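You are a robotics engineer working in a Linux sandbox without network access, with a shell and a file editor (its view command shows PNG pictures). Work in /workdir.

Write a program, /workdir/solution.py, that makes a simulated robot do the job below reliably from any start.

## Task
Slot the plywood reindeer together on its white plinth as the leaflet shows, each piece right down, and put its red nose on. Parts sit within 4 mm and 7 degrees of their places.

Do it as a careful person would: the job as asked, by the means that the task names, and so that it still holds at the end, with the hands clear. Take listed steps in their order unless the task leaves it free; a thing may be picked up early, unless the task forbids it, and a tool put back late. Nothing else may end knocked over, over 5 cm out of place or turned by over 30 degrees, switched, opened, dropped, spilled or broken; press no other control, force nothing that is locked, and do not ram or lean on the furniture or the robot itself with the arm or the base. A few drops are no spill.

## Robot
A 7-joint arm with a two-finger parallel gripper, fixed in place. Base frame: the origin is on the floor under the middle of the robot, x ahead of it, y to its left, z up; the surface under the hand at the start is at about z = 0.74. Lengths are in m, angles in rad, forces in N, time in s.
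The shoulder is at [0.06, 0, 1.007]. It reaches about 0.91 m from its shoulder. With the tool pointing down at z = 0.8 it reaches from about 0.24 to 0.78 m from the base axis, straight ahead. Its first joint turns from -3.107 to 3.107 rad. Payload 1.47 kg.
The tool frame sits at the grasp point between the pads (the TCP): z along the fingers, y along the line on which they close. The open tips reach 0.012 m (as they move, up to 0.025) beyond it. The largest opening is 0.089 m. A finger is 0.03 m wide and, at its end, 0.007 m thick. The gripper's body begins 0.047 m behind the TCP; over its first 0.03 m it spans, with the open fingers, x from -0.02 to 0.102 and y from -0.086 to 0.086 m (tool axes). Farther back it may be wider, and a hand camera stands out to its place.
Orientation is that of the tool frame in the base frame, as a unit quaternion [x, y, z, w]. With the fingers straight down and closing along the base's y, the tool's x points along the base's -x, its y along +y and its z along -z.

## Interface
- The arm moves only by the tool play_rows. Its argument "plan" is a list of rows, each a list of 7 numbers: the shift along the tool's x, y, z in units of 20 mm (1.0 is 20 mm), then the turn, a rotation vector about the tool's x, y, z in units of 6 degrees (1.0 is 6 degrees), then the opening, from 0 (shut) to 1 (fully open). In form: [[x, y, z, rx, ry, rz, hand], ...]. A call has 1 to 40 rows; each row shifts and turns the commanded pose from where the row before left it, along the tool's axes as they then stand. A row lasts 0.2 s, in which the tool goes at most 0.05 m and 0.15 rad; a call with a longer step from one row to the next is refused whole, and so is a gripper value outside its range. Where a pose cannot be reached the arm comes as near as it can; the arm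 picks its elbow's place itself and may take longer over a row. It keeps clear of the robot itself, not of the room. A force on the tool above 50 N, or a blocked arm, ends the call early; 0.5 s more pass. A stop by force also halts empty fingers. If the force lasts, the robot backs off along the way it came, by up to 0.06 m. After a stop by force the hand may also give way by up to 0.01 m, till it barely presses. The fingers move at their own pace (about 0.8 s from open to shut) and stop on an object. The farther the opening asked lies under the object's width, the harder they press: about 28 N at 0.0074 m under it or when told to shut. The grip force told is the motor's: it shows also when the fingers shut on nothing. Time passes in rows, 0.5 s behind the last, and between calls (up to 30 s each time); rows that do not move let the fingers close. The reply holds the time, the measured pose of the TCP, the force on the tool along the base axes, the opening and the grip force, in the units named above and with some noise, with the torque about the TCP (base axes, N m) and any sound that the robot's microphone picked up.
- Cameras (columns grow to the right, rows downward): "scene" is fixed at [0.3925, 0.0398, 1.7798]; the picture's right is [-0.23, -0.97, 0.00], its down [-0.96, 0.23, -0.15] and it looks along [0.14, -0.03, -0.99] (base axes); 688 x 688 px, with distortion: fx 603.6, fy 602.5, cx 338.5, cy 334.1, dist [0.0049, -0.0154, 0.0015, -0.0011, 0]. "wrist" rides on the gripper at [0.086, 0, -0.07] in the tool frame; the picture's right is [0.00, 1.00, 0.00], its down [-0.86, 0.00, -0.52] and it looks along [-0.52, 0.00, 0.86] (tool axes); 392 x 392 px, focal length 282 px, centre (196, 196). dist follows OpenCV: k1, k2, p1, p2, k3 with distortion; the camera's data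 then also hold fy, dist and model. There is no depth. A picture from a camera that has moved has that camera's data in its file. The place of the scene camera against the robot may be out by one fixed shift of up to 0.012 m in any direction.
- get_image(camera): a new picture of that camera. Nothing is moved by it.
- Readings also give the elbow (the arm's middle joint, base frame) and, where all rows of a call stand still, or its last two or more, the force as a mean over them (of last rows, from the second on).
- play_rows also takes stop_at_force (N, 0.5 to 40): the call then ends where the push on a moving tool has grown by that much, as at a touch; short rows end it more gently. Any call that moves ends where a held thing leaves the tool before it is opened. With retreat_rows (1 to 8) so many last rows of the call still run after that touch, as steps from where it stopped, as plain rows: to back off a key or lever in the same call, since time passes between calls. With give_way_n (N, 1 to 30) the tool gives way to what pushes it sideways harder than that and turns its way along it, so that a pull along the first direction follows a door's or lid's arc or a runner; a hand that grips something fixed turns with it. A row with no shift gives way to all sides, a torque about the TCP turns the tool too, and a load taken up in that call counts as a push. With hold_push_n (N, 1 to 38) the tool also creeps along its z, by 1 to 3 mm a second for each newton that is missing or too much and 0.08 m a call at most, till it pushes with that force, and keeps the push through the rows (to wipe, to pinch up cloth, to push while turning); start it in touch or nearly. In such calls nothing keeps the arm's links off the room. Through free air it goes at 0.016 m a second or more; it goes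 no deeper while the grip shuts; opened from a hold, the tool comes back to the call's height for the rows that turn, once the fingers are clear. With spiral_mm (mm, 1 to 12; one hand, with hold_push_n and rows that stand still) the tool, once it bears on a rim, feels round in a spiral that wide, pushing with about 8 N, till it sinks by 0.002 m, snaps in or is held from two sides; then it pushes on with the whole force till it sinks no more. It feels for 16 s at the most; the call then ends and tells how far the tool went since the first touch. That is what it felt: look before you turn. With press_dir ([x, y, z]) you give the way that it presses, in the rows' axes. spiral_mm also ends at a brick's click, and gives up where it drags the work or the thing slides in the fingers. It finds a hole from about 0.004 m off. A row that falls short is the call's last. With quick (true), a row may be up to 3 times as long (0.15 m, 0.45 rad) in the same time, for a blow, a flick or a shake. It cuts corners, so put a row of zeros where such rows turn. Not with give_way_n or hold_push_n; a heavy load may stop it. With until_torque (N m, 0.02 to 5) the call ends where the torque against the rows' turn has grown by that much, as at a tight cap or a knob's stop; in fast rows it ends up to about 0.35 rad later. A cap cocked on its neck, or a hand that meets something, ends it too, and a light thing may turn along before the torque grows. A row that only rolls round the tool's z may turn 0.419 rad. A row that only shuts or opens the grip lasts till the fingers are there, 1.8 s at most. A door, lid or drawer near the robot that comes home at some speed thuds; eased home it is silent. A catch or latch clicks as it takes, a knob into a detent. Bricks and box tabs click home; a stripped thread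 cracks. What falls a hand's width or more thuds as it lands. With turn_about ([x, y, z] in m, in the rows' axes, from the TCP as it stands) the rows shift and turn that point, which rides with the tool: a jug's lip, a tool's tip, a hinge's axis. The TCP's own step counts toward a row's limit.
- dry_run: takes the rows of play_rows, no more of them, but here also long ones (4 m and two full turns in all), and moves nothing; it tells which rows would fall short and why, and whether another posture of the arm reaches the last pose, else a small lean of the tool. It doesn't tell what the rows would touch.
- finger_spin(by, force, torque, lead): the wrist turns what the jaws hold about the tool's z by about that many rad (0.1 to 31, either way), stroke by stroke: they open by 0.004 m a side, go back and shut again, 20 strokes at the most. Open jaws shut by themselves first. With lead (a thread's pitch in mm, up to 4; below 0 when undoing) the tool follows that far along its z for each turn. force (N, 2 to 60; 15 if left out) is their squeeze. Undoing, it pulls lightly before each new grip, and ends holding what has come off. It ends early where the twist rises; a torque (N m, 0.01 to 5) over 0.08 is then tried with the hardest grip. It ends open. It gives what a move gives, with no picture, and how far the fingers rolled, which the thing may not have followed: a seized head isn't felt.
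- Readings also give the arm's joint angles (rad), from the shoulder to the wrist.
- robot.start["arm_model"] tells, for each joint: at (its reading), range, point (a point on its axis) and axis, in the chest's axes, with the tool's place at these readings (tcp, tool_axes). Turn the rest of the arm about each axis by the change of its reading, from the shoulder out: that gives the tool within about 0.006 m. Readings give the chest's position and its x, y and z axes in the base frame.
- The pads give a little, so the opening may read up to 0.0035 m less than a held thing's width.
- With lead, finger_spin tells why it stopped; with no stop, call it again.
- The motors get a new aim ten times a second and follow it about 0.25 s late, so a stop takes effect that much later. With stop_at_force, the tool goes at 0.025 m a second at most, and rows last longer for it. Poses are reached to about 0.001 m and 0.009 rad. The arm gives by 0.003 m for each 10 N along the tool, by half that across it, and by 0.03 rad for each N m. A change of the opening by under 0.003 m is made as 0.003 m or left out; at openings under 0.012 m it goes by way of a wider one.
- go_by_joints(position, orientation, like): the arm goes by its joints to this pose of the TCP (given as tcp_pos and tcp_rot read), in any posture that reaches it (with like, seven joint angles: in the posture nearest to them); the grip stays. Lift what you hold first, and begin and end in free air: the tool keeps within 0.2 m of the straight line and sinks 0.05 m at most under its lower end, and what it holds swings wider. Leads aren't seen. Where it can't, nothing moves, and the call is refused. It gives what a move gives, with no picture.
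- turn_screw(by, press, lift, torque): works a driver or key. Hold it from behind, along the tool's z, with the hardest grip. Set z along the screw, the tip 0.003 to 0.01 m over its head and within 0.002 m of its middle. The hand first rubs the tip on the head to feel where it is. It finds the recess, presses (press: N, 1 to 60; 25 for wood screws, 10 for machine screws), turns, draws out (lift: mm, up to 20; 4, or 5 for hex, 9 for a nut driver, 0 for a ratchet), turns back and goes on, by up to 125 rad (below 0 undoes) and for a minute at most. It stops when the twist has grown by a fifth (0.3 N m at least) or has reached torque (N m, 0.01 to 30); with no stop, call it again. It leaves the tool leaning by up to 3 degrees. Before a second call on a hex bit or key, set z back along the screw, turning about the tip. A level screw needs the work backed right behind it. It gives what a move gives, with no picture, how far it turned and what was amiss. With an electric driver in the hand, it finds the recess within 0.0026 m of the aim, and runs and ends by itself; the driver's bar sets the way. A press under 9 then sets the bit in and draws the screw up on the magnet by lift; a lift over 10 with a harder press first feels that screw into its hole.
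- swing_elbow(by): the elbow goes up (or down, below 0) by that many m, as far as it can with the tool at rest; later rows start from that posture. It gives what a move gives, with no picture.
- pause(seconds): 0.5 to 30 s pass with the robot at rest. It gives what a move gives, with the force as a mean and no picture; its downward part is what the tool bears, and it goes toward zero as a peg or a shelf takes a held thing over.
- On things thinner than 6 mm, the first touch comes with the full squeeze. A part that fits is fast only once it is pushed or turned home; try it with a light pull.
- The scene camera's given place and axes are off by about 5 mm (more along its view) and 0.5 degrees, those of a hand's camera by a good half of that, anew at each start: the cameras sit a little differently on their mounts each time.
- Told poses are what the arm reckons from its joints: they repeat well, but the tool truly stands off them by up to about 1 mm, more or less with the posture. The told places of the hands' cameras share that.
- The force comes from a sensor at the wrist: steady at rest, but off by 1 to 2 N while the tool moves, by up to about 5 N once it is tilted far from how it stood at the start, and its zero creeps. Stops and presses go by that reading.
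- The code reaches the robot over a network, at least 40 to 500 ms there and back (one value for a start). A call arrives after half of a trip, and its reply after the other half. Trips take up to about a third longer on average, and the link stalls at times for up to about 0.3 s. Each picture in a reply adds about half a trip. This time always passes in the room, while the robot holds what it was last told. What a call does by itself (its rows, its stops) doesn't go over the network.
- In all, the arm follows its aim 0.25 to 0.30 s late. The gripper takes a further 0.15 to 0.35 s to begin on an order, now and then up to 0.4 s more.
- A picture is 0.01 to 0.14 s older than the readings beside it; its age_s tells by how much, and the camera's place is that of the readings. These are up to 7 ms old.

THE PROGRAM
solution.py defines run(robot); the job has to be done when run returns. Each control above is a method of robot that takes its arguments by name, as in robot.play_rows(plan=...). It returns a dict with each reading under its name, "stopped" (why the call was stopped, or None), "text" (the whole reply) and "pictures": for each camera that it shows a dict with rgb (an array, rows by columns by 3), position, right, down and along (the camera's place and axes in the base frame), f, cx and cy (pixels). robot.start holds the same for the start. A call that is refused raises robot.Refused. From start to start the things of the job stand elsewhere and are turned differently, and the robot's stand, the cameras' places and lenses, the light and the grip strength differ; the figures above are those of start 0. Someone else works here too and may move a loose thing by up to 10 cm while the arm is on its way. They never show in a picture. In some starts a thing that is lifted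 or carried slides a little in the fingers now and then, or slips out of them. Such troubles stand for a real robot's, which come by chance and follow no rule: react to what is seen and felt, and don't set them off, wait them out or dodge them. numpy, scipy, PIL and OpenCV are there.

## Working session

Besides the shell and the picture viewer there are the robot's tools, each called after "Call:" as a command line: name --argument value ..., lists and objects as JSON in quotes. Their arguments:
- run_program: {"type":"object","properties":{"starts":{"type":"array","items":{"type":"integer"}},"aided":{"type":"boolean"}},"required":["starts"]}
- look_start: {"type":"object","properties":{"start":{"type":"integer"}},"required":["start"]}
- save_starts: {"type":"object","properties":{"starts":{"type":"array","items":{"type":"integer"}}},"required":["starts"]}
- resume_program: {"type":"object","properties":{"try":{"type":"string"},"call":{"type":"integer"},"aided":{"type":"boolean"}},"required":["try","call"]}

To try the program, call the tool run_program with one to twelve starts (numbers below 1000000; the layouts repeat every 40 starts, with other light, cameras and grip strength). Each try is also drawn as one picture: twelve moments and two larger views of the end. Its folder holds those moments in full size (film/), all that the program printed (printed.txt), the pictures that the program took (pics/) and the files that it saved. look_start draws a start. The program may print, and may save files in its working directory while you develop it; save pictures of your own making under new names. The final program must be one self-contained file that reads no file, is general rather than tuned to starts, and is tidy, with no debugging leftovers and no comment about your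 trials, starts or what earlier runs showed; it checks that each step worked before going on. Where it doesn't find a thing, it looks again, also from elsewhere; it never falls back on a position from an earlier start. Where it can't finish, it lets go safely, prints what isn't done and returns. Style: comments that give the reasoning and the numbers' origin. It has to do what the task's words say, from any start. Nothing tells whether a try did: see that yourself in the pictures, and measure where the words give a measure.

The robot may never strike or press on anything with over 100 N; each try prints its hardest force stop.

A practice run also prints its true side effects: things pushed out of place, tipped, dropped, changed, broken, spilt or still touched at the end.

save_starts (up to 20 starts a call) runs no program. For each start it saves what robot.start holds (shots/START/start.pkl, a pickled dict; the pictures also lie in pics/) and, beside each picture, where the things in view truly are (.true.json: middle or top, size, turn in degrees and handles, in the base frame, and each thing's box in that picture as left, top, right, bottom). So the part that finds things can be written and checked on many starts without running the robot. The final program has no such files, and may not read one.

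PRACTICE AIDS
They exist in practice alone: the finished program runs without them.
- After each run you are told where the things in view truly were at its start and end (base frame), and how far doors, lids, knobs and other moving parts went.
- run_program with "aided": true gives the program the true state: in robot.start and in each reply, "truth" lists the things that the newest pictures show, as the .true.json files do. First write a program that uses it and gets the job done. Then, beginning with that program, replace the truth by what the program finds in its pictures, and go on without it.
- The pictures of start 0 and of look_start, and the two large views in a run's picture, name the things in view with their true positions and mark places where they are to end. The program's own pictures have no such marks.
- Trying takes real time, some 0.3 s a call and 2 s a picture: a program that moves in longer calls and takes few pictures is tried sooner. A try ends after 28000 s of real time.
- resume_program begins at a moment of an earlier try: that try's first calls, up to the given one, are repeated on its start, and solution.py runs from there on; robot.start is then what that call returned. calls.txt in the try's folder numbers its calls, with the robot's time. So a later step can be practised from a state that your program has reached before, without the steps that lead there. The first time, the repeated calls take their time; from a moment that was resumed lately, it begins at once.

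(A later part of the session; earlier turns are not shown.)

View /workdir/m.png

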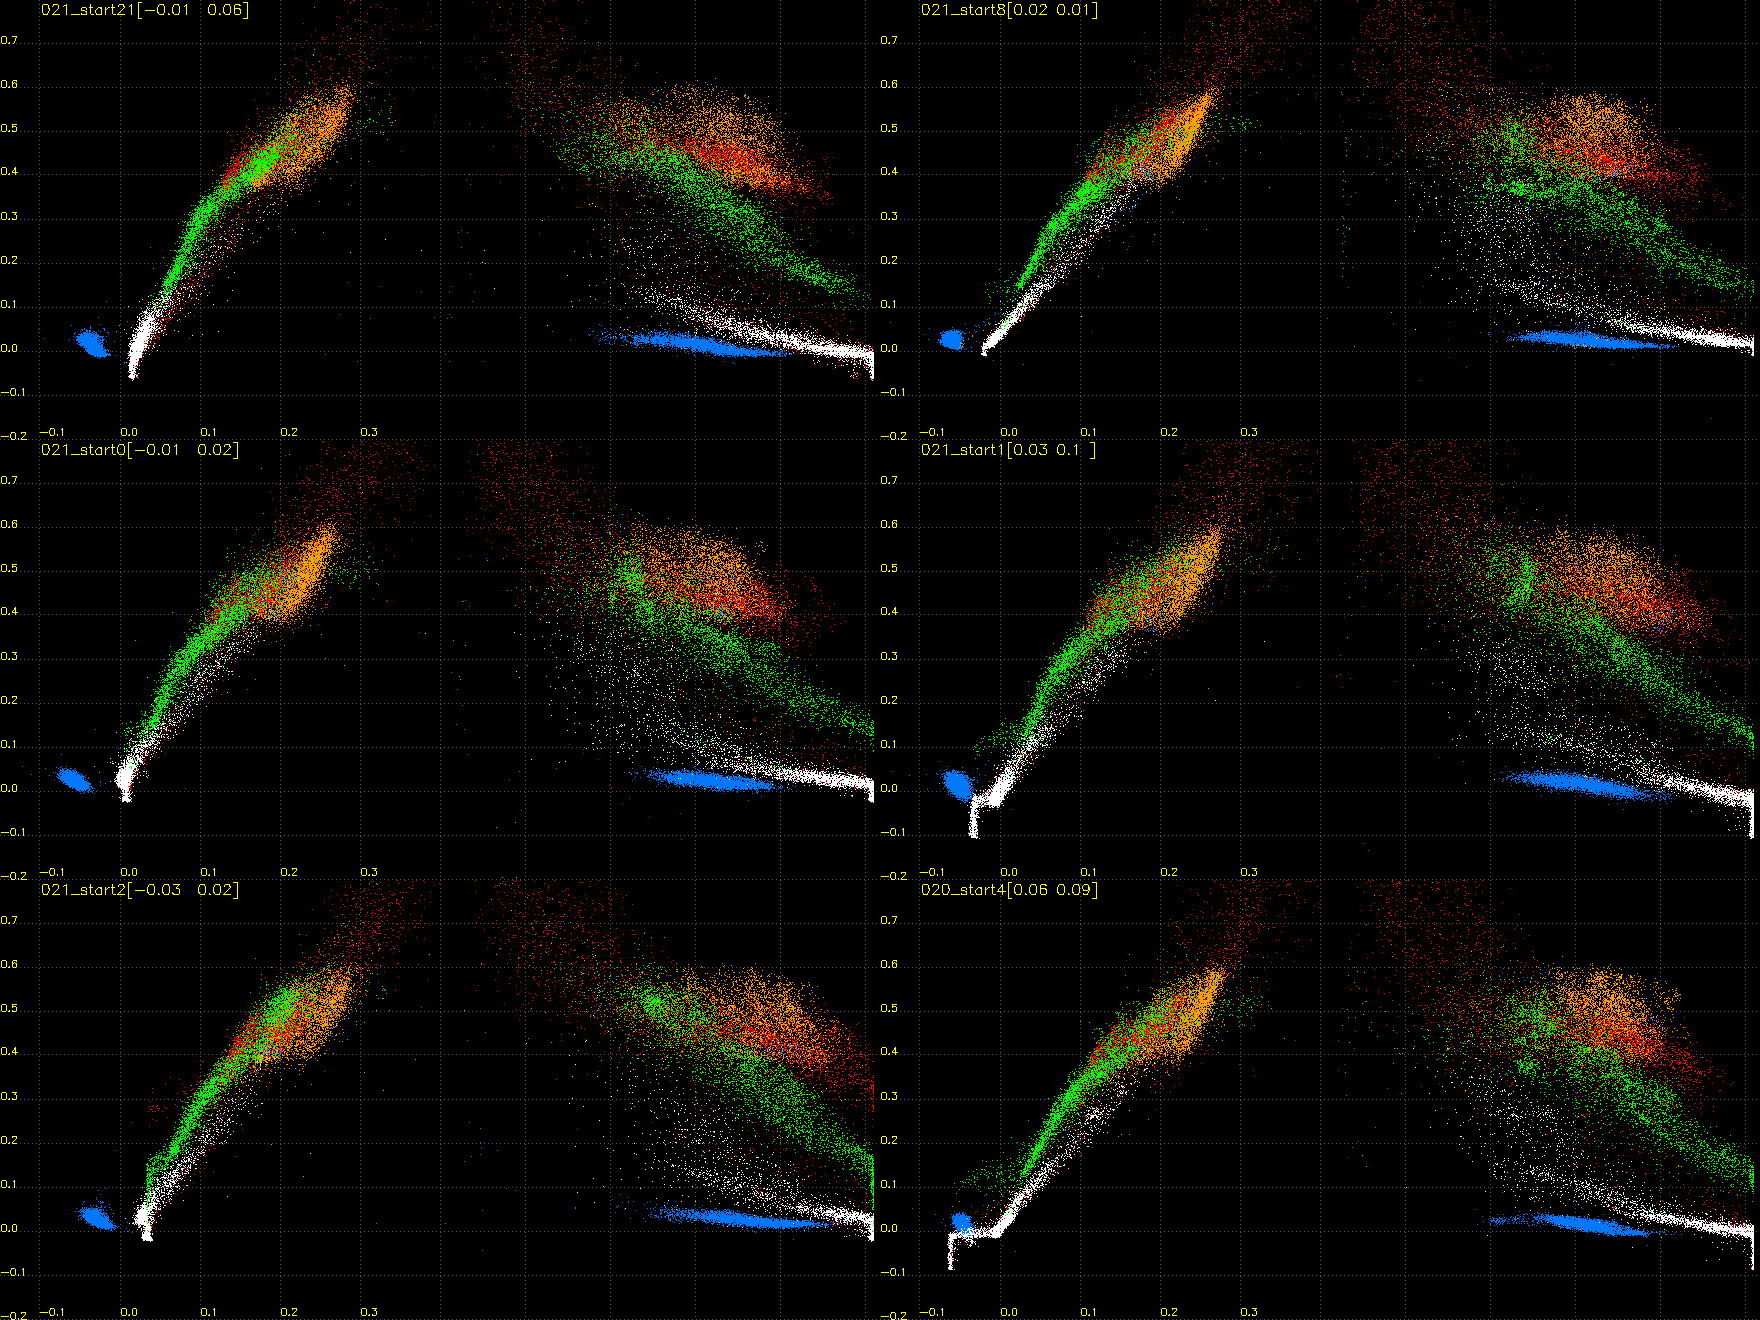

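```bash
cd /workdir && wc -l src/* && cat src/a_geom.py src/b_kit.py
```

```text
  257 src/a_geom.py
  200 src/b_kit.py
  321 src/c_vision.py
  113 src/d_arm.py
  313 src/e_plan.py
  318 src/f_job.py
 1522 total
from collections import namedtuple
from copy import copy
from functools import cached_property
from itertools import islice

import cv2
import numpy as np
from scipy.spatial import cKDTree
from scipy.spatial.transform import Rotation

# --------------------------------------------------------------------------------------------------
# Poses: 4 x 4 matrices (or stacks of them), in millimetres and degrees
# --------------------------------------------------------------------------------------------------

inv = np.linalg.inv
norm = np.linalg.norm
UP = np.array([0.0, 0.0, 1.0])


def pose(place=(0, 0, 0), **turns):
    """A pose at place, turned about its own axes in the order given: pose(p, z=90, y=10)."""
    T = np.eye(4)
    T[:3, 3] = place
    for axis, angle in turns.items():
        T[:3, :3] = T[:3, :3] @ Rotation.from_euler(axis, angle, degrees=True).as_matrix()
    return T


def twisted(twist):
    """The pose for six numbers, a shift and a rotation vector; or a stack of poses for rows."""
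    twist = np.array(twist, float)
    rows = twist.reshape(-1, 6)
    T = np.tile(np.eye(4), (len(rows), 1, 1))
    T[:, :3, 3] = rows[:, :3]
    T[:, :3, :3] = Rotation.from_rotvec(rows[:, 3:], degrees=True).as_matrix()
    return T.reshape(*twist.shape[:-1], 4, 4)


def twist_of(T):
    turn = Rotation.from_matrix(T[..., :3, :3]).as_rotvec(degrees=True)
    return np.concatenate([T[..., :3, 3], turn], -1)


def raised(T, height):
    return pose(height * UP) @ T


def apply(T, points):
    """Points carried by a pose; for a stack of poses, one set of points for each."""
    points = np.asarray(points, float)
    shift = T[..., :3, 3] if points.ndim == 1 else T[..., None, :3, 3]
    return points @ np.swapaxes(T[..., :3, :3], -1, -2) + shift


def unit(v):
    return v / (norm(v, axis=-1, keepdims=True) + 1e-12)


def dot(a, b):
    return (a * b).sum(-1)


def angle_between(a, b):
    return np.degrees(np.arccos(np.clip(dot(unit(a), unit(b)), -1, 1)))


def turn_between(a, b):
    """The rotation vector of the shortest turn from direction a to direction b."""
    return unit(np.cross(a, b)) * angle_between(a, b)[..., None]


def heading(direction):
    return np.degrees(np.arctan2(direction[..., 1], direction[..., 0]))


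def wrap(angle):
    return (angle + 180) % 360 - 180


def ramp(value, low, high):
    """0 at low, 1 at high, straight in between."""
    return np.clip((value - low) / (high - low), 0, 1)


def spaced(low, high, step):
    """From low to high, both included, in equal steps no longer than step."""
    return np.linspace(low, high, int(np.ceil(abs(high - low) / step)) + 1)


def lattice(*axes):
    return np.stack(np.meshgrid(*axes, indexing="ij"), -1).reshape(-1, len(axes))


def all_round(count):
    """Directions spread evenly over the sphere, on a spiral that turns by the golden angle."""
    z, turn = np.linspace(1, -1, count), 2.39996 * np.arange(count)
    return np.c_[np.sqrt(1 - z * z) * np.cos(turn), np.sqrt(1 - z * z) * np.sin(turn), z]


# --------------------------------------------------------------------------------------------------
# Shapes: what room they take, what they hide, and which of their edges a camera sees
# --------------------------------------------------------------------------------------------------

class Prism:
    """An outline in the x-z plane of frame, given anticlockwise, with a thickness along y."""

    def __init__(self, outline, thick, frame=np.eye(4), holes=(), bevel=0.5, creases=True):
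        self.loops = [np.array(outline, float)] + [np.array(hole, float)[::-1] for hole in holes]
        self.corners = np.vstack(self.loops)
        self.sides = np.vstack([np.roll(loop, -1, 0) - loop for loop in self.loops])
        self.half, self.bevel, self.creases = thick / 2, bevel, creases
        self.frame, self.local = frame, inv(frame)
        self.low, self.high = self.corners.min(0), self.corners.max(0)
        self.centre = apply(frame, np.insert((self.low + self.high) / 2, 1, 0))
        self.radius = np.hypot(norm(self.high - self.low) / 2, self.half)
        self.samples = None

    def contains(self, xz):
        a, d = self.corners, self.sides
        x, z = xz[:, :1], xz[:, 1:]
        crossing = a[:, 0] + (z - a[:, 1]) * d[:, 0] / (d[:, 1] + 1e-9)
        return (((a[:, 1] > z) != (a[:, 1] + d[:, 1] > z)) & (x < crossing)).sum(1) % 2 == 1

    def skin(self, step):
        """Points all over the surface and along its edges, about step apart."""
        rim = np.vstack([a + np.outer(spaced(0, 1, step / norm(d))[:-1], d)
                         for a, d in zip(self.corners, self.sides)])
        face = lattice(*(spaced(a, b, step)[1:-1] for a, b in zip(self.low, self.high)))
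        face = face[self.contains(face)]
        points = [np.insert(rim, 1, y, axis=1) for y in spaced(-self.half, self.half, step)]
        points += [np.insert(face, 1, y, axis=1) for y in (-self.half, self.half)]
        return apply(self.frame, np.vstack(points))

    def patches(self, step):
        """The surface as patches step long: their middles, and their normals scaled by the area."""
        face = lattice(*(np.arange(a + step / 2, b, step) for a, b in zip(self.low, self.high)))
        face = face[self.contains(face)]
        ends = np.cumsum(norm(self.sides, axis=1))
        run = np.arange(step / 2, ends[-1], step)
        side = np.searchsorted(ends, run)
        along = unit(self.sides[side])
        rim = self.corners[side] + self.sides[side] + along * (run - ends[side])[:, None]
        points = [np.insert(rim, 1, 0, axis=1)]
        areas = [np.insert(along[:, ::-1] * [1, -1], 1, 0, axis=1) * step * 2 * self.half]
        for sign in (-1, 1):
            points.append(np.insert(face, 1, sign * self.half, axis=1))
            areas.append(np.tile([0, sign * step ** 2, 0], (len(face), 1)))
        return apply(self.frame, np.vstack(points)), np.vstack(areas) @ self.frame[:3, :3].T

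    def polygons(self, eye):
        """Polygons that together cover the prism in any picture."""
        near, far = (apply(self.frame, np.insert(self.loops[0], 1, y, axis=1))
                     for y in (-self.half, self.half))
        return [near, far, *np.stack([near, np.roll(near, 1, 0), np.roll(far, 1, 0), far], 1)]

    def hides(self, eye, points):
        """Whether the prism lies between each point and the eye."""
        hidden = norm(np.cross(self.centre - points, unit(eye - points)), axis=1) < self.radius
        if not hidden.any():
            return hidden
        start = apply(self.local, points[hidden])
        ray = apply(self.local, eye) - start
        # The stretch of each ray between the two faces, laid into the outline's plane.
        t = (np.array([-self.half, self.half]) - start[:, 1:2]) / (ray[:, 1:2] + 1e-9)
        t = np.clip(np.sort(t), 0, 1)
        p = (start + ray * t[:, :1])[:, ::2]
        d = (ray * (t[:, 1:] - t[:, :1]))[:, None, ::2]
        gap, side = self.corners - p[:, None], self.sides
        det = d[..., 0] * side[:, 1] - d[..., 1] * side[:, 0] + 1e-12
        s = (gap[..., 0] * side[:, 1] - gap[..., 1] * side[:, 0]) / det
        u = (gap[..., 0] * d[..., 1] - gap[..., 1] * d[..., 0]) / det
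        crossed = ((s > 0) & (s < 1) & (u >= 0) & (u < 1)).any(1)
        hidden[hidden] = (t[:, 1] > t[:, 0]) & (crossed | self.contains(p))
        return hidden

    def sample_edges(self):
        """Rows of: point, direction, normals of the two faces that meet there, convex, bevel."""
        across, rows = np.array([0, 1.0, 0]), []
        for loop in self.loops:
            corners = np.insert(loop, 1, 0, axis=1)
            sides = np.roll(corners, -1, 0) - corners
            normals = unit(np.cross(across, sides))
            for corner, side, normal, last in zip(corners, sides, normals, np.roll(normals, 1, 0)):
                # Samples stay 1 mm off the corners, where the picture's blur bends an edge.
                length = norm(side)
                for s in np.arange(1.25 + (length - 2.5) % 1.5 / 2, length - 1, 1.5):
                    for face in (across, -across):
                        point = corner + side * s / length + face * self.half
                        point -= (face + normal) * self.bevel
                        rows.append([*point, *unit(side), *normal, *face, 1, self.bevel])
                for y in np.linspace(-0.55, 0.55, 5) * self.half:
                    convex = dot(last, side) < 0
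                    rows.append([*(corner + across * y), *across, *normal, *last, convex, 0])
        return np.array(rows)

    def edges(self, eye):
        """Edge points that face the eye, their outward normals across the line of sight, and
        which of them lie on the silhouette (the others are creases between two visible faces)."""
        if self.samples is None:
            self.samples = self.sample_edges()
        point, along, n1, n2, convex, bevel = np.split(self.samples, [3, 6, 9, 12, 13], axis=1)
        sight = unit(apply(self.local, eye) - point)
        c1, c2 = dot(n1, sight), dot(n2, sight)
        rim = (c1 * c2 < 0) & (convex[:, 0] > 0)
        # A crease shows if its faces differ by 25 degrees and neither is seen nearly edge on.
        crease = (np.minimum(c1, c2) > 0.25) & (dot(n1, n2) < 0.9) & self.creases
        out = unit(np.cross(along, sight))
        out *= np.where(dot(out, n1 + n2) < 0, -1, 1)[:, None]
        point = point + bevel * np.where(rim[:, None], out, unit(n1 + n2))
        keep = rim | crease
        return apply(self.frame, point[keep]), out[keep] @ self.frame[:3, :3].T, rim[keep]


def box(x, y, z, frame=np.eye(4)):
    """The prism between the given limits along each axis of frame."""
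    (x0, x1), (y0, y1), (z0, z1) = sorted(x), sorted(y), sorted(z)
    outline = [(x0, z0), (x1, z0), (x1, z1), (x0, z1)]
    return Prism(outline, y1 - y0, frame @ pose((0, (y0 + y1) / 2, 0)))


class Ball:
    """A ball that stands on a flat in the plane z = 0, with a hole in the middle of the flat."""

    def __init__(self, radius, height, hole):
        self.radius, self.hole = radius, hole
        self.centre = np.array([0, 0, height - radius])
        self.flat = np.sqrt(radius ** 2 - self.centre[2] ** 2)

    def patches(self, step):
        normals = all_round(int(4 * np.pi * (self.radius / step) ** 2))
        points = self.centre + self.radius * normals
        points[:, 2] = np.maximum(points[:, 2], 0)
        return points, normals * step ** 2

    def skin(self, step):
        return self.patches(step)[0]

    def polygons(self, eye):
        return [self.centre + self.radius * self.horizon(eye)]

    def hides(self, eye, points):
        ray, to_centre = unit(eye - points), self.centre - points
        return (dot(ray, to_centre) > 3) & (norm(np.cross(to_centre, ray), axis=1) < self.radius)

    def horizon(self, eye):
        """The sphere's normals along its silhouette."""
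        turn = np.radians(np.arange(0, 360, 6.0))[:, None]
        sight, sine = unit(eye - self.centre), self.radius / norm(eye - self.centre)
        a = unit(np.cross(sight, [0.36, 0.48, 0.8]))
        ring = np.cos(turn) * a + np.sin(turn) * np.cross(sight, a)
        return sine * sight + np.sqrt(1 - sine ** 2) * ring

    def edges(self, eye):
        out = self.horizon(eye)
        point = self.centre + self.radius * out
        keep = point[:, 2] > 0
        return point[keep], out[keep], np.ones(keep.sum(), bool)


# --------------------------------------------------------------------------------------------------
# The kit. Its measures were taken from wrist pictures rectified onto the faces of the parts.
# A piece's frame has x along the ply, y across it and z up, with the origin at its lower edge.
# --------------------------------------------------------------------------------------------------

def mirrored(half):
    return half + [(-x, z) for x, z in reversed(half)]


def rounded(length, width, radius):
    """The outline of a rectangle with round corners."""
    return [(sx * (length / 2 - radius) + radius * np.cos(np.radians(start + a)),
             sz * (width / 2 - radius) + radius * np.sin(np.radians(start + a)))
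            for sx, sz, start in ((1, 1, 0), (-1, 1, 90), (-1, -1, 180), (1, -1, 270))
            for a in (0, 22.5, 45, 67.5, 90)]


PLY = 9.0
LEGS = mirrored([
    (8.3, 57), (15.1, 49.1), (26.9, 13.5), (26, 2.5), (27.5, 0), (40.5, 0), (42, 2.5), (42.2, 12.1),
    (29.8, 69.2), (28.6, 92.2), (20.9, 102), (6.4, 102), (5, 99.5), (5, 80)])
SADDLE = mirrored([(5, 24.5), (5, 2.6), (7, 0.3), (28.7, 0.5), (28.7, 26.1), (17.9, 45.7)])
EARS = mirrored([
    (5, 12), (5, 2.5), (6.9, 0), (14.9, 0.2), (18.9, 11.5), (34.1, 13.6), (45.1, 29.5), (28, 31.2),
    (14.4, 25)])
ANTLERS = mirrored([
    (5, 13.9), (5, 2.5), (7, 0), (15.7, 0.4), (15.9, 26.3), (24.8, 40.5), (45.3, 48.6),
    (52.5, 65.1), (51.4, 69.3), (47.7, 70.8), (44.3, 69.4), (42.8, 66.6), (38.2, 55.7), (31, 52.9),
    (29.6, 56.9), (32.9, 65.3), (28.7, 86.9), (26.7, 90), (23.4, 90.7), (20.4, 89.3), (19, 86),
    (21.1, 71.9), (15, 76.4), (10.6, 76.5), (8, 72.8), (9.4, 68.6), (19.8, 59.4), (18.4, 47.6),
    (5.3, 27)])
BODY = [
    (-65.2, 0.5), (-52, 0.5), (-50, 2.7), (-50, 22), (-40, 22), (-40, 2.7), (-38, 0.5), (38, 0.5),
    (40, 2.7), (40, 22), (50, 22), (50, 2.7), (52, 0.5), (60.5, 0.3), (75.8, 16.5), (79.8, 60.4),
    (87.9, 82.6), (123.9, 82.7), (133.7, 90.4), (133.2, 103.4), (109, 103.5), (100.6, 111.9),
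    (97.7, 125.5), (92, 125.7), (89, 123.7), (89.7, 113.4), (79.9, 113.6), (79.4, 123.1),
    (77.6, 125.7), (68, 125.7), (65.2, 123.5), (65.8, 115.5), (55.9, 115.7), (55.4, 123.6),
    (53.8, 126), (46.8, 125), (42.8, 107.9), (38.3, 70.4), (28.2, 56.4), (-1.7, 56.9), (-2.5, 53.7),
    (-2.5, 44.3), (-12.8, 44.4), (-13, 54.1), (-14.8, 56.5), (-58.4, 56.8), (-72.4, 70.1),
    (-86.9, 75.4), (-86.7, 60.9), (-77.2, 47.7), (-79.4, 14.6)]
NOSE = Ball(radius=10.5, height=19.0, hole=3.0)

# Where a piece is taken by its faces: (x, z) of the fingertips, the best place first. Deep grips
# hold best; the flanks of saddle and ears let the fingers pass beside the body.
FACE_HOLDS = {
    "legs": [(0, 45), (0, 62), (-20, 75), (20, 75), (-30, 20), (30, 20)],
    "body": [(2, 21), (10, 31), (60, 76), (-45, 30), (60, 30), (105, 90)],
    "saddle": [(-23, 14), (23, 14), (0, 26)],
    "ears": [(-23, 11.5), (23, 11.5), (0, 12)],
    "antlers": [(-22, 32), (22, 32), (0, 21), (-25, 45), (25, 45)]}
# Where a piece that lies flat is taken by two opposite edges: (x, z) midway between them, the
# direction from one to the other in degrees off x, and the width there.
EDGE_HOLDS = {
    "legs": [(0, 81, 0, 59.5), (-30.5, 28, -15, 17), (30.5, 28, 15, 17), (0, 76, 90, 53)],
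    "body": [(72, 117, 0, 58), (14, 28.5, 90, 56), (-28, 28.5, 90, 56), (119, 93, 90, 21)],
    "saddle": [(0, 13, 0, 57.4), (0, 23, 90, 45.4)],
    "ears": [(0, 2, 0, 36), (0, 12.5, 90, 25), (-36, 22, 90, 19), (36, 22, 90, 19)],
    "antlers": [(0, 13, 0, 31.6), (0, 82, 0, 63), (-48, 63, 25, 11), (48, 63, -25, 11)]}
PEG = (122.2, 0, 103.6)  # its foot on the body's snout
PLINTH_HEIGHT = 26.0
BOARD_THICKNESS = 9.0


class Thing:
    """Something in the room. Its shapes are matched with pictures; its rest only takes up room."""

    def __init__(self, name, colour, shapes, rest=(), grain=3.0):
        self.name, self.colour, self.grain = name, colour, grain
        self.shapes, self.solids = shapes, [*shapes, *rest]
        self.pose = None  # unknown; else in the base frame, or in the tool frame while it is held
        self.held = False

    @cached_property
    def skin(self):
        return np.vstack([solid.skin(self.grain) for solid in self.solids])

    @cached_property
    def patches(self):
        """About a hundred patches, whatever the thing's size."""
        area = norm(self.shapes[0].patches(2.0)[1], axis=1).sum()
        return self.shapes[0].patches(np.sqrt(area / 100))

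    @cached_property
    def middle(self):
        points, areas = self.shapes[0].patches(2.0)
        return np.average(points, 0, norm(areas, axis=1))

    @property
    def place(self):
        return apply(self.pose, self.middle)

    def pose_at(self, tool):
        """Its pose in the base frame when the tool is at the given pose."""
        return tool @ self.pose if self.held else self.pose


class Piece(Thing):
    """A part to be put on. It ends at seat in its parent's frame, after sliding down by travel.
    Turned about its upright by any multiple of symmetry (degrees) it is the same."""

    def __init__(self, name, colour, shapes, parent, seat, travel, symmetry, rails=None):
        super().__init__(name, colour, shapes)
        self.parent, self.seat, self.travel, self.rails = parent, seat, travel, rails
        self.kind = name.split()[-1]
        self.flat = isinstance(shapes[0], Prism)
        self.twins = np.array([pose(z=angle) for angle in range(0, 360, symmetry)])

    def distinct(self, poses, count):
        """The first count poses that are unlike all before them, by 12 mm at some point."""
        marks = self.middle + 35 * np.eye(3) * self.flat
        points, kept = apply(poses, marks), []
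        left = np.ones(len(poses), bool)
        while left.any() and len(kept) < count:
            kept.append(poses[left.argmax()])
            gaps = norm(points[:, None] - apply(kept[-1] @ self.twins, marks), axis=-1)
            left &= gaps.max(2).min(1) > 12
        return np.array(kept)


def make_kit():
    """The board, the plinth, and the pieces in the leaflet's order. Board and plinth have their
    origins in the middle of their tops; the plinth's x points to the reindeer's head."""
    level = pose(x=90)
    slab = Prism(mirrored([(380, -150), (380, 150)]), BOARD_THICKNESS, raised(level, -4.5), creases=False)
    board = Thing("board", "board", [slab], grain=5.0)
    mortises = [[(x - 5.2, z - 8.5), (x + 5.2, z - 8.5), (x + 5.2, z + 8.5), (x - 5.2, z + 8.5)]
                for x in (-45, 45) for z in (-34, 34)]
    upper = Prism(rounded(204, 114, 15), 20, raised(level, -10), mortises, creases=False)
    lower = Prism(rounded(210, 120, 18), 14, raised(level, -19), creases=False)
    plinth = Thing("plinth", "white", [upper], [lower], grain=5.0)

    def crosswise(name, colour, outline, parent, x, z, travel, rails):
        return Piece(name, colour, [Prism(outline, PLY)], parent, pose((x, 0, z), z=90), travel, 180, rails)

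    body = Piece("body", "brown", [Prism(BODY, PLY)], plinth, pose((0, 0, 46)), 44, 360, (-72, 68, 12))
    return board, plinth, [
        crosswise("front legs", "brown", LEGS, plinth, 45, -12, 12, (-48, 48, 12)),
        crosswise("hind legs", "brown", LEGS, plinth, -45, -12, 12, (-48, 48, 12)),
        body,
        crosswise("saddle", "red", SADDLE, body, -7.7, 20.5, 36, (-32, 32, 9)),
        crosswise("ears", "brown", EARS, body, 60.5, 103.8, 22, (-32, 32, 9)),
        crosswise("antlers", "cream", ANTLERS, body, 84.6, 100.3, 25.5, (-32, 32, 9)),
        Piece("nose", "red", [NOSE], body, pose(PEG), 11, 15)]


def make_leaflet():
    """Not the leaflet itself but all the room it may take, in the board's frame: it stands behind
    the board, up to 90 mm off its middle, is 420 mm wide and leans back by 35 degrees."""
    sheet = box((-310, 310), (0, 4), (0, 330), pose((0, 150, -BOARD_THICKNESS), x=-35))
    return Thing("leaflet", None, [], [sheet], grain=8.0)


def make_racks(board, plinth, pieces):
    """What is glued to the board, in its frame: bars round the plinth, and two rails beside each
    piece or a block under the nose, taken from where the pieces stand at first."""
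    floor = inv(board.pose) @ raised(plinth.pose, -PLINTH_HEIGHT)
    parts = []
    for side in (-1, 1):
        parts.append(box((-62, 62), (60.5 * side, 72 * side), (0, 8), floor))
        parts.append(box((105.5 * side, 117 * side), (-36, 36), (0, 8), floor))
    for piece in pieces:
        if piece.pose is None or angle_between(piece.pose[:3, 2], UP) > 10:
            continue
        T = inv(board.pose) @ piece.pose
        floor = pose((*T[:2, 3], 0), z=heading(T[:3, 0]) * piece.flat)
        if piece.flat:
            *length, height = piece.rails
            parts += [box(length, (5 * side, 12 * side), (0, height), floor) for side in (-1, 1)]
        else:
            parts += [box((-12, 12), (-12, 12), (0, 8), floor), box((-2, 2), (-2, 2), (8, 18), floor)]
    return Thing("racks", "board", [], parts)


def fingertip(opening):
    """How far the tips reach beyond the TCP: the fingers swing on links 55 mm long."""
    return np.sqrt(55.0 ** 2 - (opening / 2 - 8.9) ** 2) - 30.0


def finger_limits(opening):
    """The two fingers as boxes in the tool frame: thin ends, thick roots, and the links behind."""
    tip, y = fingertip(opening), opening / 2
    limits = [((-15, 15), (y, y + 7), (tip - 14, tip)),
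              ((-15, 15), (y, y + 14), (tip - 50, tip - 14)),
              ((-18, 18), (y, y + 26), (tip - 60, tip - 48)),
              ((-18, 18), (y, y + 52 - opening / 9), (tip - 105, tip - 60))]
    return [(x, sorted(np.multiply(y, side)), z) for x, y, z in limits for side in (-1, 1)]


def make_fingers(opening):
    """The fingers as a calibrated wrist camera sees them; their ends show 2.5 mm short of their
    reach, and their side toward the camera is a little wider than the pads."""
    profile = np.array([(0, -37), (8.6, -37), (8.6, -16.7), (7.5, -16.7), (7.5, 0), (0, 0)])
    profile += (opening / 2, fingertip(opening) - 2.5)
    ends = [Prism(profile, 29.4, pose((0.6, 0, 0), z=side), bevel=0, creases=False) for side in (-90, 90)]
    roots = [box(x, y, (z[0], min(z[1], profile[0, 1] + 2))) for x, y, z in finger_limits(opening)[2:]]
    fingers = Thing("fingers", "black", ends, roots)
    fingers.pose, fingers.held = np.eye(4), True
    return fingers
```

```bash
cd /workdir && cat src/c_vision.py
```

```text
# --------------------------------------------------------------------------------------------------
# Seeing
# --------------------------------------------------------------------------------------------------

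# The wrist camera in the tool frame, as given; its axes are the picture's right, down and along.
MOUNT = pose((86, 0, -70), y=-31.1, z=90)
MOUNT_ERROR = [2, 2, 4, 0.2, 0.2, 0.2]  # how far it may truly be off that, along and about its axes
ARM_ERROR = 0.5  # the tool stands off its told place by up to 1 mm
BOARD_HUE = np.array([0.22, 0.48])
SQUARE = np.ones((3, 3), np.uint8)


def hues(rgb):
    """log R/G and log G/B, which shade leaves nearly alone."""
    return -np.diff(np.log(rgb + 6), axis=-1)


def colour_share(rgb, colour, white):
    """For each pixel, how surely it has the kit's colour of that name (0 to 1). Counted from
    white, the hues are: board (0.22, 0.48), brown (0.6, 0.63), red (1.5, 0), cream (0.07, 0.24)."""
    a, b = np.moveaxis(hues(rgb) - white, -1, 0)
    light = rgb.max(-1)
    redness = a - 0.45 * np.maximum(b, 0.15)  # nil for the board, in light as in shade
    if colour == "brown":
        return ramp(redness, 0.10, 0.20) * ramp(a - b, 0.55, 0.35) * ramp(light, 16, 28)
    if colour == "red":
        return ramp(a - np.maximum(b, 0), 0.35, 0.55) * ramp(light, 20, 35)
    if colour == "cream":
        yellow = b + white[1] * ramp(light, 235, 255)  # overexposure takes the cast away
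        return ramp(yellow, 0.07, 0.13) * ramp(b, 0.39, 0.32) * ramp(a, 0.21, 0.15) * ramp(light, 40, 70)
    if colour == "black":
        return ramp(light, 80, 50)
    if colour == "board":
        return ramp(b, 0.22, 0.32) * ramp(redness, 0.25, 0.15) * ramp(light, 30, 50)
    return ramp(np.hypot(a, b), 0.28, 0.18) * ramp(light, 70, 120)


class Picture:
    """A wrist picture, with the pose of the tool and the fingers' opening as it was taken."""

    def __init__(self, raw, tcp, opening):
        self.rgb = raw["rgb"].astype(np.float32)
        self.f, self.centre = raw["f"], np.array([raw["cx"], raw["cy"]]) - 0.5
        # The camera's axes are told more finely than the tool's; its place less steadily.
        axes = Rotation.from_matrix(np.array([raw["right"], raw["down"], raw["along"]]).T)
        self.tool = pose(tcp)
        self.tool[:3, :3] = axes.as_matrix() @ MOUNT[:3, :3].T
        self.fingers = make_fingers(opening)
        self.shares = {}

    def shifted(self, shift):
        """The same picture, taken as if from a slightly different place."""
        other = copy(self)
        other.tool = pose(shift) @ self.tool
        return other

    def shows(self, pixels, margin=0):
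        last = np.array(self.rgb.shape[1::-1]) - 1
        return ((pixels >= margin) & (pixels <= last - margin)).all(-1)


def read(image, pixels, smooth=cv2.INTER_LINEAR):
    """The image's values at a table of pixel positions; nil outside it."""
    return cv2.remap(image, pixels.astype(np.float32), None, smooth)


class Eyes:
    """Finds things of known shape in wrist pictures and measures their poses."""

    def __init__(self, things):
        self.things = things
        self.mount = MOUNT
        self.white = np.array([0.03, 0.09])  # the hue of white in middling light, till it is measured
        self.dice = np.random.default_rng(0)

    def share(self, picture, colour):
        key = colour, tuple(self.white)
        if key not in picture.shares:
            smooth = cv2.GaussianBlur(picture.rgb, (0, 0), 0.6)
            picture.shares[key] = colour_share(smooth, colour, self.white).astype(np.float32)
        return picture.shares[key]

    def eye(self, picture):
        return apply(picture.tool, self.mount[:3, 3])

    def project(self, picture, points):
        p = apply(inv(picture.tool @ self.mount), points)
        return p[..., :2] / np.maximum(p[..., 2:], 1) * picture.f + picture.centre

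    def others(self, thing):
        return [other for other in self.things if other.pose is not None and other is not thing]

    def hidden(self, tool, points, things):
        """Which of the points (base frame) lie behind one of the things, with the tool at tool."""
        hidden = np.zeros(len(points), bool)
        for thing in things:
            local = inv(thing.pose_at(tool))
            eye, own = apply(local @ tool, self.mount[:3, 3]), apply(local, points)
            for solid in thing.solids:
                hidden[~hidden] = solid.hides(eye, own[~hidden])
        return hidden

    def covered(self, picture, things):
        """The pixels that the things cover."""
        mask = np.zeros(picture.rgb.shape[:2], np.uint8)
        for thing in things:
            T = thing.pose_at(picture.tool)
            for solid in thing.solids:
                for polygon in solid.polygons(apply(inv(T), self.eye(picture))):
                    pixels = np.clip(self.project(picture, apply(T, polygon)), -9999, 9999)
                    cv2.fillPoly(mask, [pixels.round().astype(np.int32)], 1)
        return mask

    # Finding, by colour ---------------------------------------------------------------------------

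    def evidence(self, thing, picture):
        """Per pixel: up to 1 where it has the thing's colour, -0.6 where not, and 0 where the
        fingers, another piece or the leaflet may hide it or be mistaken for it."""
        rivals = [other for other in self.others(thing) if other.colour not in ("white", "board")]
        free = 1 - cv2.dilate(self.covered(picture, [picture.fingers, *rivals]), SQUARE)
        # Where two colours meet, a line of mixed pixels may have the thing's colour: drop it.
        share = cv2.morphologyEx(self.share(picture, thing.colour), cv2.MORPH_OPEN, SQUARE)
        return (1.6 * share - 0.6) * free

    def top_view(self, pictures, images, xs, ys, height):
        """The images' mean on a level plane, as a table over xs and ys; 0 where none shows it."""
        points = lattice(xs, ys, [height]).reshape(len(xs), len(ys), 3)
        total = count = 0
        for picture, image in zip(pictures, images):
            pixels = self.project(picture, points)
            free = 1 - self.covered(picture, [picture.fingers]).astype(np.float32)
            total, count = total + read(image * free, pixels), count + read(free, pixels)
        return total / np.maximum(count, 1)

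    def find_slab(self, thing, pictures, height):
        """Puts the thing on the level patch of its colour and size that has other colours all
        round it. Its x points to the robot's right, its y away from the robot."""
        cell, (length, width) = 5.0, thing.shapes[0].high / 5.0
        xs, ys = np.arange(150, 1000, cell), np.arange(-700, 700, cell)
        shares = [self.share(picture, thing.colour) for picture in pictures]
        image, best = self.top_view(pictures, shares, xs, ys, height), -np.inf
        offsets = np.arange(-int(1.3 * length) - 5, int(1.3 * length) + 6)
        grid = lattice(offsets, offsets, [0]).reshape(len(offsets), -1, 3)
        for yaw in np.arange(-180, 0, 2):
            x, y, _ = np.moveaxis(abs(apply(pose(z=-yaw), grid)), -1, 0)
            outside = np.maximum(x - length, y - width)
            inner, ring = outside < 0, (outside >= 0) & (outside < 5)
            match = cv2.filter2D(image, -1, inner / inner.sum() - ring / ring.sum())
            if match.max() > best:
                best, (i, j) = match.max(), np.unravel_index(match.argmax(), match.shape)
                thing.pose = pose((xs[i], ys[j], height), z=yaw)
        return best

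    def balance_white(self, board, pictures):
        """Takes the colour cast from the board, since the white plinth is often overexposed."""
        pixels = [picture.rgb[self.covered(picture, [board]) * self.share(picture, "board") > 0.5]
                  for picture in pictures]
        self.white = np.median(hues(np.vstack(pixels)), 0) - BOARD_HUE

    def guesses(self, piece, pictures, places):
        """Starts for a search, at those of the places that have the piece's colour in all pictures
        that show them: poses upright, lying flat and turned anyhow, each lot with its spread."""
        votes = np.zeros(len(places))
        for picture in pictures:
            wide = cv2.dilate(self.evidence(piece, picture), SQUARE)
            seen = np.concatenate([read(wide, self.project(picture, part[None]))[0]
                                   for part in np.array_split(places, len(places) // 30000 + 1)])
            votes += np.where(seen < 0, 3 * seen, seen)
        if votes.max() < 0.5:
            return []
        chance, count, lots = ramp(votes / votes.max(), 0.3, 1) ** 2, 4000, []
        for tilts, sway in ((np.zeros((count, 3)), 0),
                            (self.dice.choice([-90, 90], (count, 1)) * [1, 0, 0], 0),
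                            (Rotation.random(count, self.dice).as_rotvec(degrees=True), 12)):
            middles = self.dice.choice(places, count, p=chance / chance.sum())
            spins = twisted(np.c_[middles, self.dice.uniform(0, 360, (count, 1)) * UP])
            poses = spins @ twisted(np.c_[0 * tilts, tilts]) @ pose(-piece.middle)
            lots.append((poses, np.array([8, 8, 8, sway, sway, 12])))
        return lots if piece.flat else lots[:1]

    def overlap(self, thing, poses, pictures, images):
        """For each pose, the sum of the images over the pixels that the thing would cover."""
        (points, areas), total = thing.patches, 0
        for picture, image in zip(pictures, images):
            T = inv(self.mount if thing.held else picture.tool @ self.mount) @ poses
            p = apply(T, points)
            depth = np.maximum(p[..., 2], 30)
            size = np.maximum(-dot(areas @ np.swapaxes(T[:, :3, :3], 1, 2), p), 0) / depth ** 3
            pixels = p[..., :2] / depth[..., None] * picture.f + picture.centre
            total = total + dot(size, read(image, pixels)) * picture.f ** 2
        return total

    def climb(self, piece, poses, spread, pictures, sharp):
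        """Improves the best of the poses by ever smaller random steps about the piece's middle
        (spread: three shifts and three turns), and gives the few that end best."""
        soft = [cv2.GaussianBlur(image, (0, 0), 1.5) for image in sharp]
        scores = self.overlap(piece, poses, pictures, soft)
        for scale, count, images in ((1, 24, soft), (0.5, 12, soft), (0.25, 6, sharp), (0.12, 3, sharp)):
            poses = piece.distinct(poses[np.argsort(-scores)[:600]], count)
            for _ in range(4):
                steps = self.dice.normal(size=(len(poses), 40, 6)) * spread * scale
                steps[:, 0] = 0
                middles = twisted(np.c_[apply(poses, piece.middle), np.zeros((len(poses), 3))])
                trials = middles[:, None] @ twisted(steps) @ (inv(middles) @ poses)[:, None]
                tried = self.overlap(piece, trials.reshape(-1, 4, 4), pictures, images).reshape(-1, 40)
                poses, scores = trials[np.arange(len(poses)), tried.argmax(1)], tried.max(1)
        return poses[scores > 0.7 * scores.max()]

    def search(self, piece, pictures, lots):
        """Gives the piece the pose, reached from any of the lots of starts, that best agrees with
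        the pictures in both colour and edges. Gives the share of its edges that agree."""
        sharp = [self.evidence(piece, picture) for picture in pictures]
        results = [(0.0, 0.0, piece.pose)]
        for poses, spread in lots:
            for piece.pose in self.climb(piece, poses, spread, pictures, sharp):
                agreement = self.fit([piece], pictures, 0.4 * spread + 0.5, about=pose(piece.place))
                score = sum((image * self.covered(picture, [piece])).sum()
                            for picture, image in zip(pictures, sharp))
                results.append((agreement * score, agreement, piece.pose))
        _, agreement, piece.pose = max(results, key=lambda result: result[0])
        return agreement

    # Measuring, by edges --------------------------------------------------------------------------

    def visible_edges(self, thing, picture):
        """Edge points (the thing's frame), their pixels, outward normals there, silhouette flags."""
        T = thing.pose_at(picture.tool)
        eye = apply(inv(T), self.eye(picture))
        point, out, rim = map(np.concatenate, zip(*(shape.edges(eye) for shape in thing.shapes)))
        pixels, sight = self.project(picture, apply(T, point)), unit(eye - point)
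        others = [other for other in (*self.others(thing), picture.fingers) if other is not thing]
        # Both sides of an edge must be in sight, or another thing's edge would be taken for it.
        keep = picture.shows(pixels, 5)
        keep[keep] = ~self.hidden(picture.tool, apply(T, point + 0.8 * out)[keep], [*others, thing])
        keep[keep] = ~self.hidden(picture.tool, apply(T, point - out + 1.5 * sight)[keep], others)
        point, out, rim, pixels = point[keep], out[keep], rim[keep], pixels[keep]
        along = np.cross(out, sight[keep])
        normals = unit(self.project(picture, apply(T, point + 0.1 * along)) - pixels)[:, ::-1] * [1, -1]
        outward = self.project(picture, apply(T, point + 0.1 * out)) - pixels
        return point, pixels, normals * np.sign(dot(normals, outward))[:, None], rim

    def find_edges(self, picture, colour, pixels, normals, rim, reach):
        """Looks along each normal, up to reach pixels each way, for a step that has the thing's
        colour on its inner side. Gives its offset, and how much to trust it (0 to 1)."""
        s = np.arange(-reach - 2.5, reach + 2.6, 0.5)
        line = pixels[:, None] + s[:, None] * normals[:, None]
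        aside = (normals[:, ::-1] * [1, -1])[:, None]
        rgb = sum(read(picture.rgb, line + k * aside, cv2.INTER_CUBIC) for k in (-1, 0, 1)) / 3
        share = read(self.share(picture, colour), line)
        step = norm(rgb[:, 5:-3] - rgb[:, 3:-5], axis=2)
        before, here, after = step[:, :-2], step[:, 1:-1], step[:, 2:]
        inner, outer, s = share[:, 1:-9], share[:, 9:-1], s[5:-5]
        # Grain alone makes steps of about 2 grey levels in the dark and 2 % in the light.
        clear = here / (3 + 0.03 * rgb[:, 5:-5].max(2))
        trust = clear ** 2 / (clear ** 2 + 4) * (clear > 0.8) * (here >= before) * (here > after)
        trust *= np.where(rim[:, None], (0.15 + 0.85 * inner) * (1 - 0.6 * outer), 0.4 * inner * outer)
        rows, best = np.arange(len(pixels)), (trust * here ** 0.5 * np.exp(-(s / reach) ** 2)).argmax(1)
        a, b, c = before[rows, best], here[rows, best], after[rows, best]
        peak = np.clip((a - c) / np.minimum(2 * (a - 2 * b + c), -1e-6), -0.5, 0.5)
        return s[best] + 0.5 * peak, trust[rows, best]

    def calibrate(self, pictures):
        """The camera sits up to 5 mm off its given place. The open fingers, which stand still in
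        all pictures, seem to be off by as much the other way. Gives the share of edges that agree."""
        still = copy(pictures[0])
        still.rgb, still.shares = np.mean([picture.rgb for picture in pictures], 0), {}
        still.fingers, self.mount = make_fingers(OPEN), MOUNT
        agreement = self.fit([still.fingers], [still], MOUNT_ERROR, (24, 12, 5, 2, 2), about=MOUNT)
        self.mount = inv(still.fingers.pose) @ MOUNT
        return agreement

    def fit(self, group, pictures, sigma, reaches=(6, 3, 2), about=None):
        """Moves the things of the group, as one, till their edges lie on those in the pictures.

        sigma tells how well the pose was known before: three shifts and three turns, in the frame
        about (the first thing's, if left out). Gives the share of the visible silhouette that was
        found in its place."""
        about = group[0].pose if about is None else about
        before = [thing.pose for thing in group]
        # Further unknowns: glare, which moves all edges of a bright thing outward (px), and the
        # arm's own error, which shifts each of several pictures in its own way.
        sigma = np.r_[sigma, 0.2, np.full(3 * len(pictures), ARM_ERROR if len(pictures) > 1 else 1e-3)]
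        x, agreement = np.zeros(len(sigma)), 0.0

        def misses(x):
            move = about @ twisted(x[:6]) @ inv(about)
            return np.concatenate([dot(self.project(view, apply(parent @ move, points)) - found, normals)
                                   for view, parent, points, found, normals in seen]) + x[6] * rim

        for reach in reaches:
            seen, marks = [], []
            for index, shift in enumerate(x[7:].reshape(-1, 3)):
                view = pictures[index].shifted(-about[:3, :3] @ shift)
                for thing, first in zip(group, before):
                    points, pixels, normals, rim = self.visible_edges(thing, view)
                    if len(points):
                        offset, trust = self.find_edges(view, thing.colour, pixels, normals, rim, reach)
                        seen.append((view, view.tool if thing.held else np.eye(4), apply(first, points),
                                     pixels + offset[:, None] * normals, normals))
                        marks.append(np.c_[trust, rim, np.full(len(rim), index)])
            if not seen:
                return 0.0
            trust, rim, source = np.vstack(marks).T
            miss = misses(x)
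            slopes = np.stack([(misses(x + 0.01 * e) - miss) / 0.01 for e in np.eye(len(x))[:7]], 1)
            slopes = np.hstack([slopes, *(slopes[:, :3] * (source == index)[:, None]
                                          for index in range(len(pictures)))])
            # An edge is found to 0.2 px, but its neighbours share its error: each counts as 1 px.
            change = np.zeros(len(x))
            for width in np.geomspace(reach, reach / 4, 6):
                weight = trust / (1 + ((miss + slopes @ change) / width) ** 2) ** 2
                normal = slopes.T @ (weight[:, None] * slopes) + np.diag(sigma ** -2.0)
                change = -np.linalg.solve(normal, slopes.T @ (weight * miss) + x / sigma ** 2)
            x = x + change
            for thing, first in zip(group, before):
                thing.pose = about @ twisted(x[:6]) @ inv(about) @ first
            good = (abs(miss + slopes @ change) < 1.0) & (trust > 0.2)
            agreement = good @ rim / max(rim.sum(), 20)
        return agreement
```

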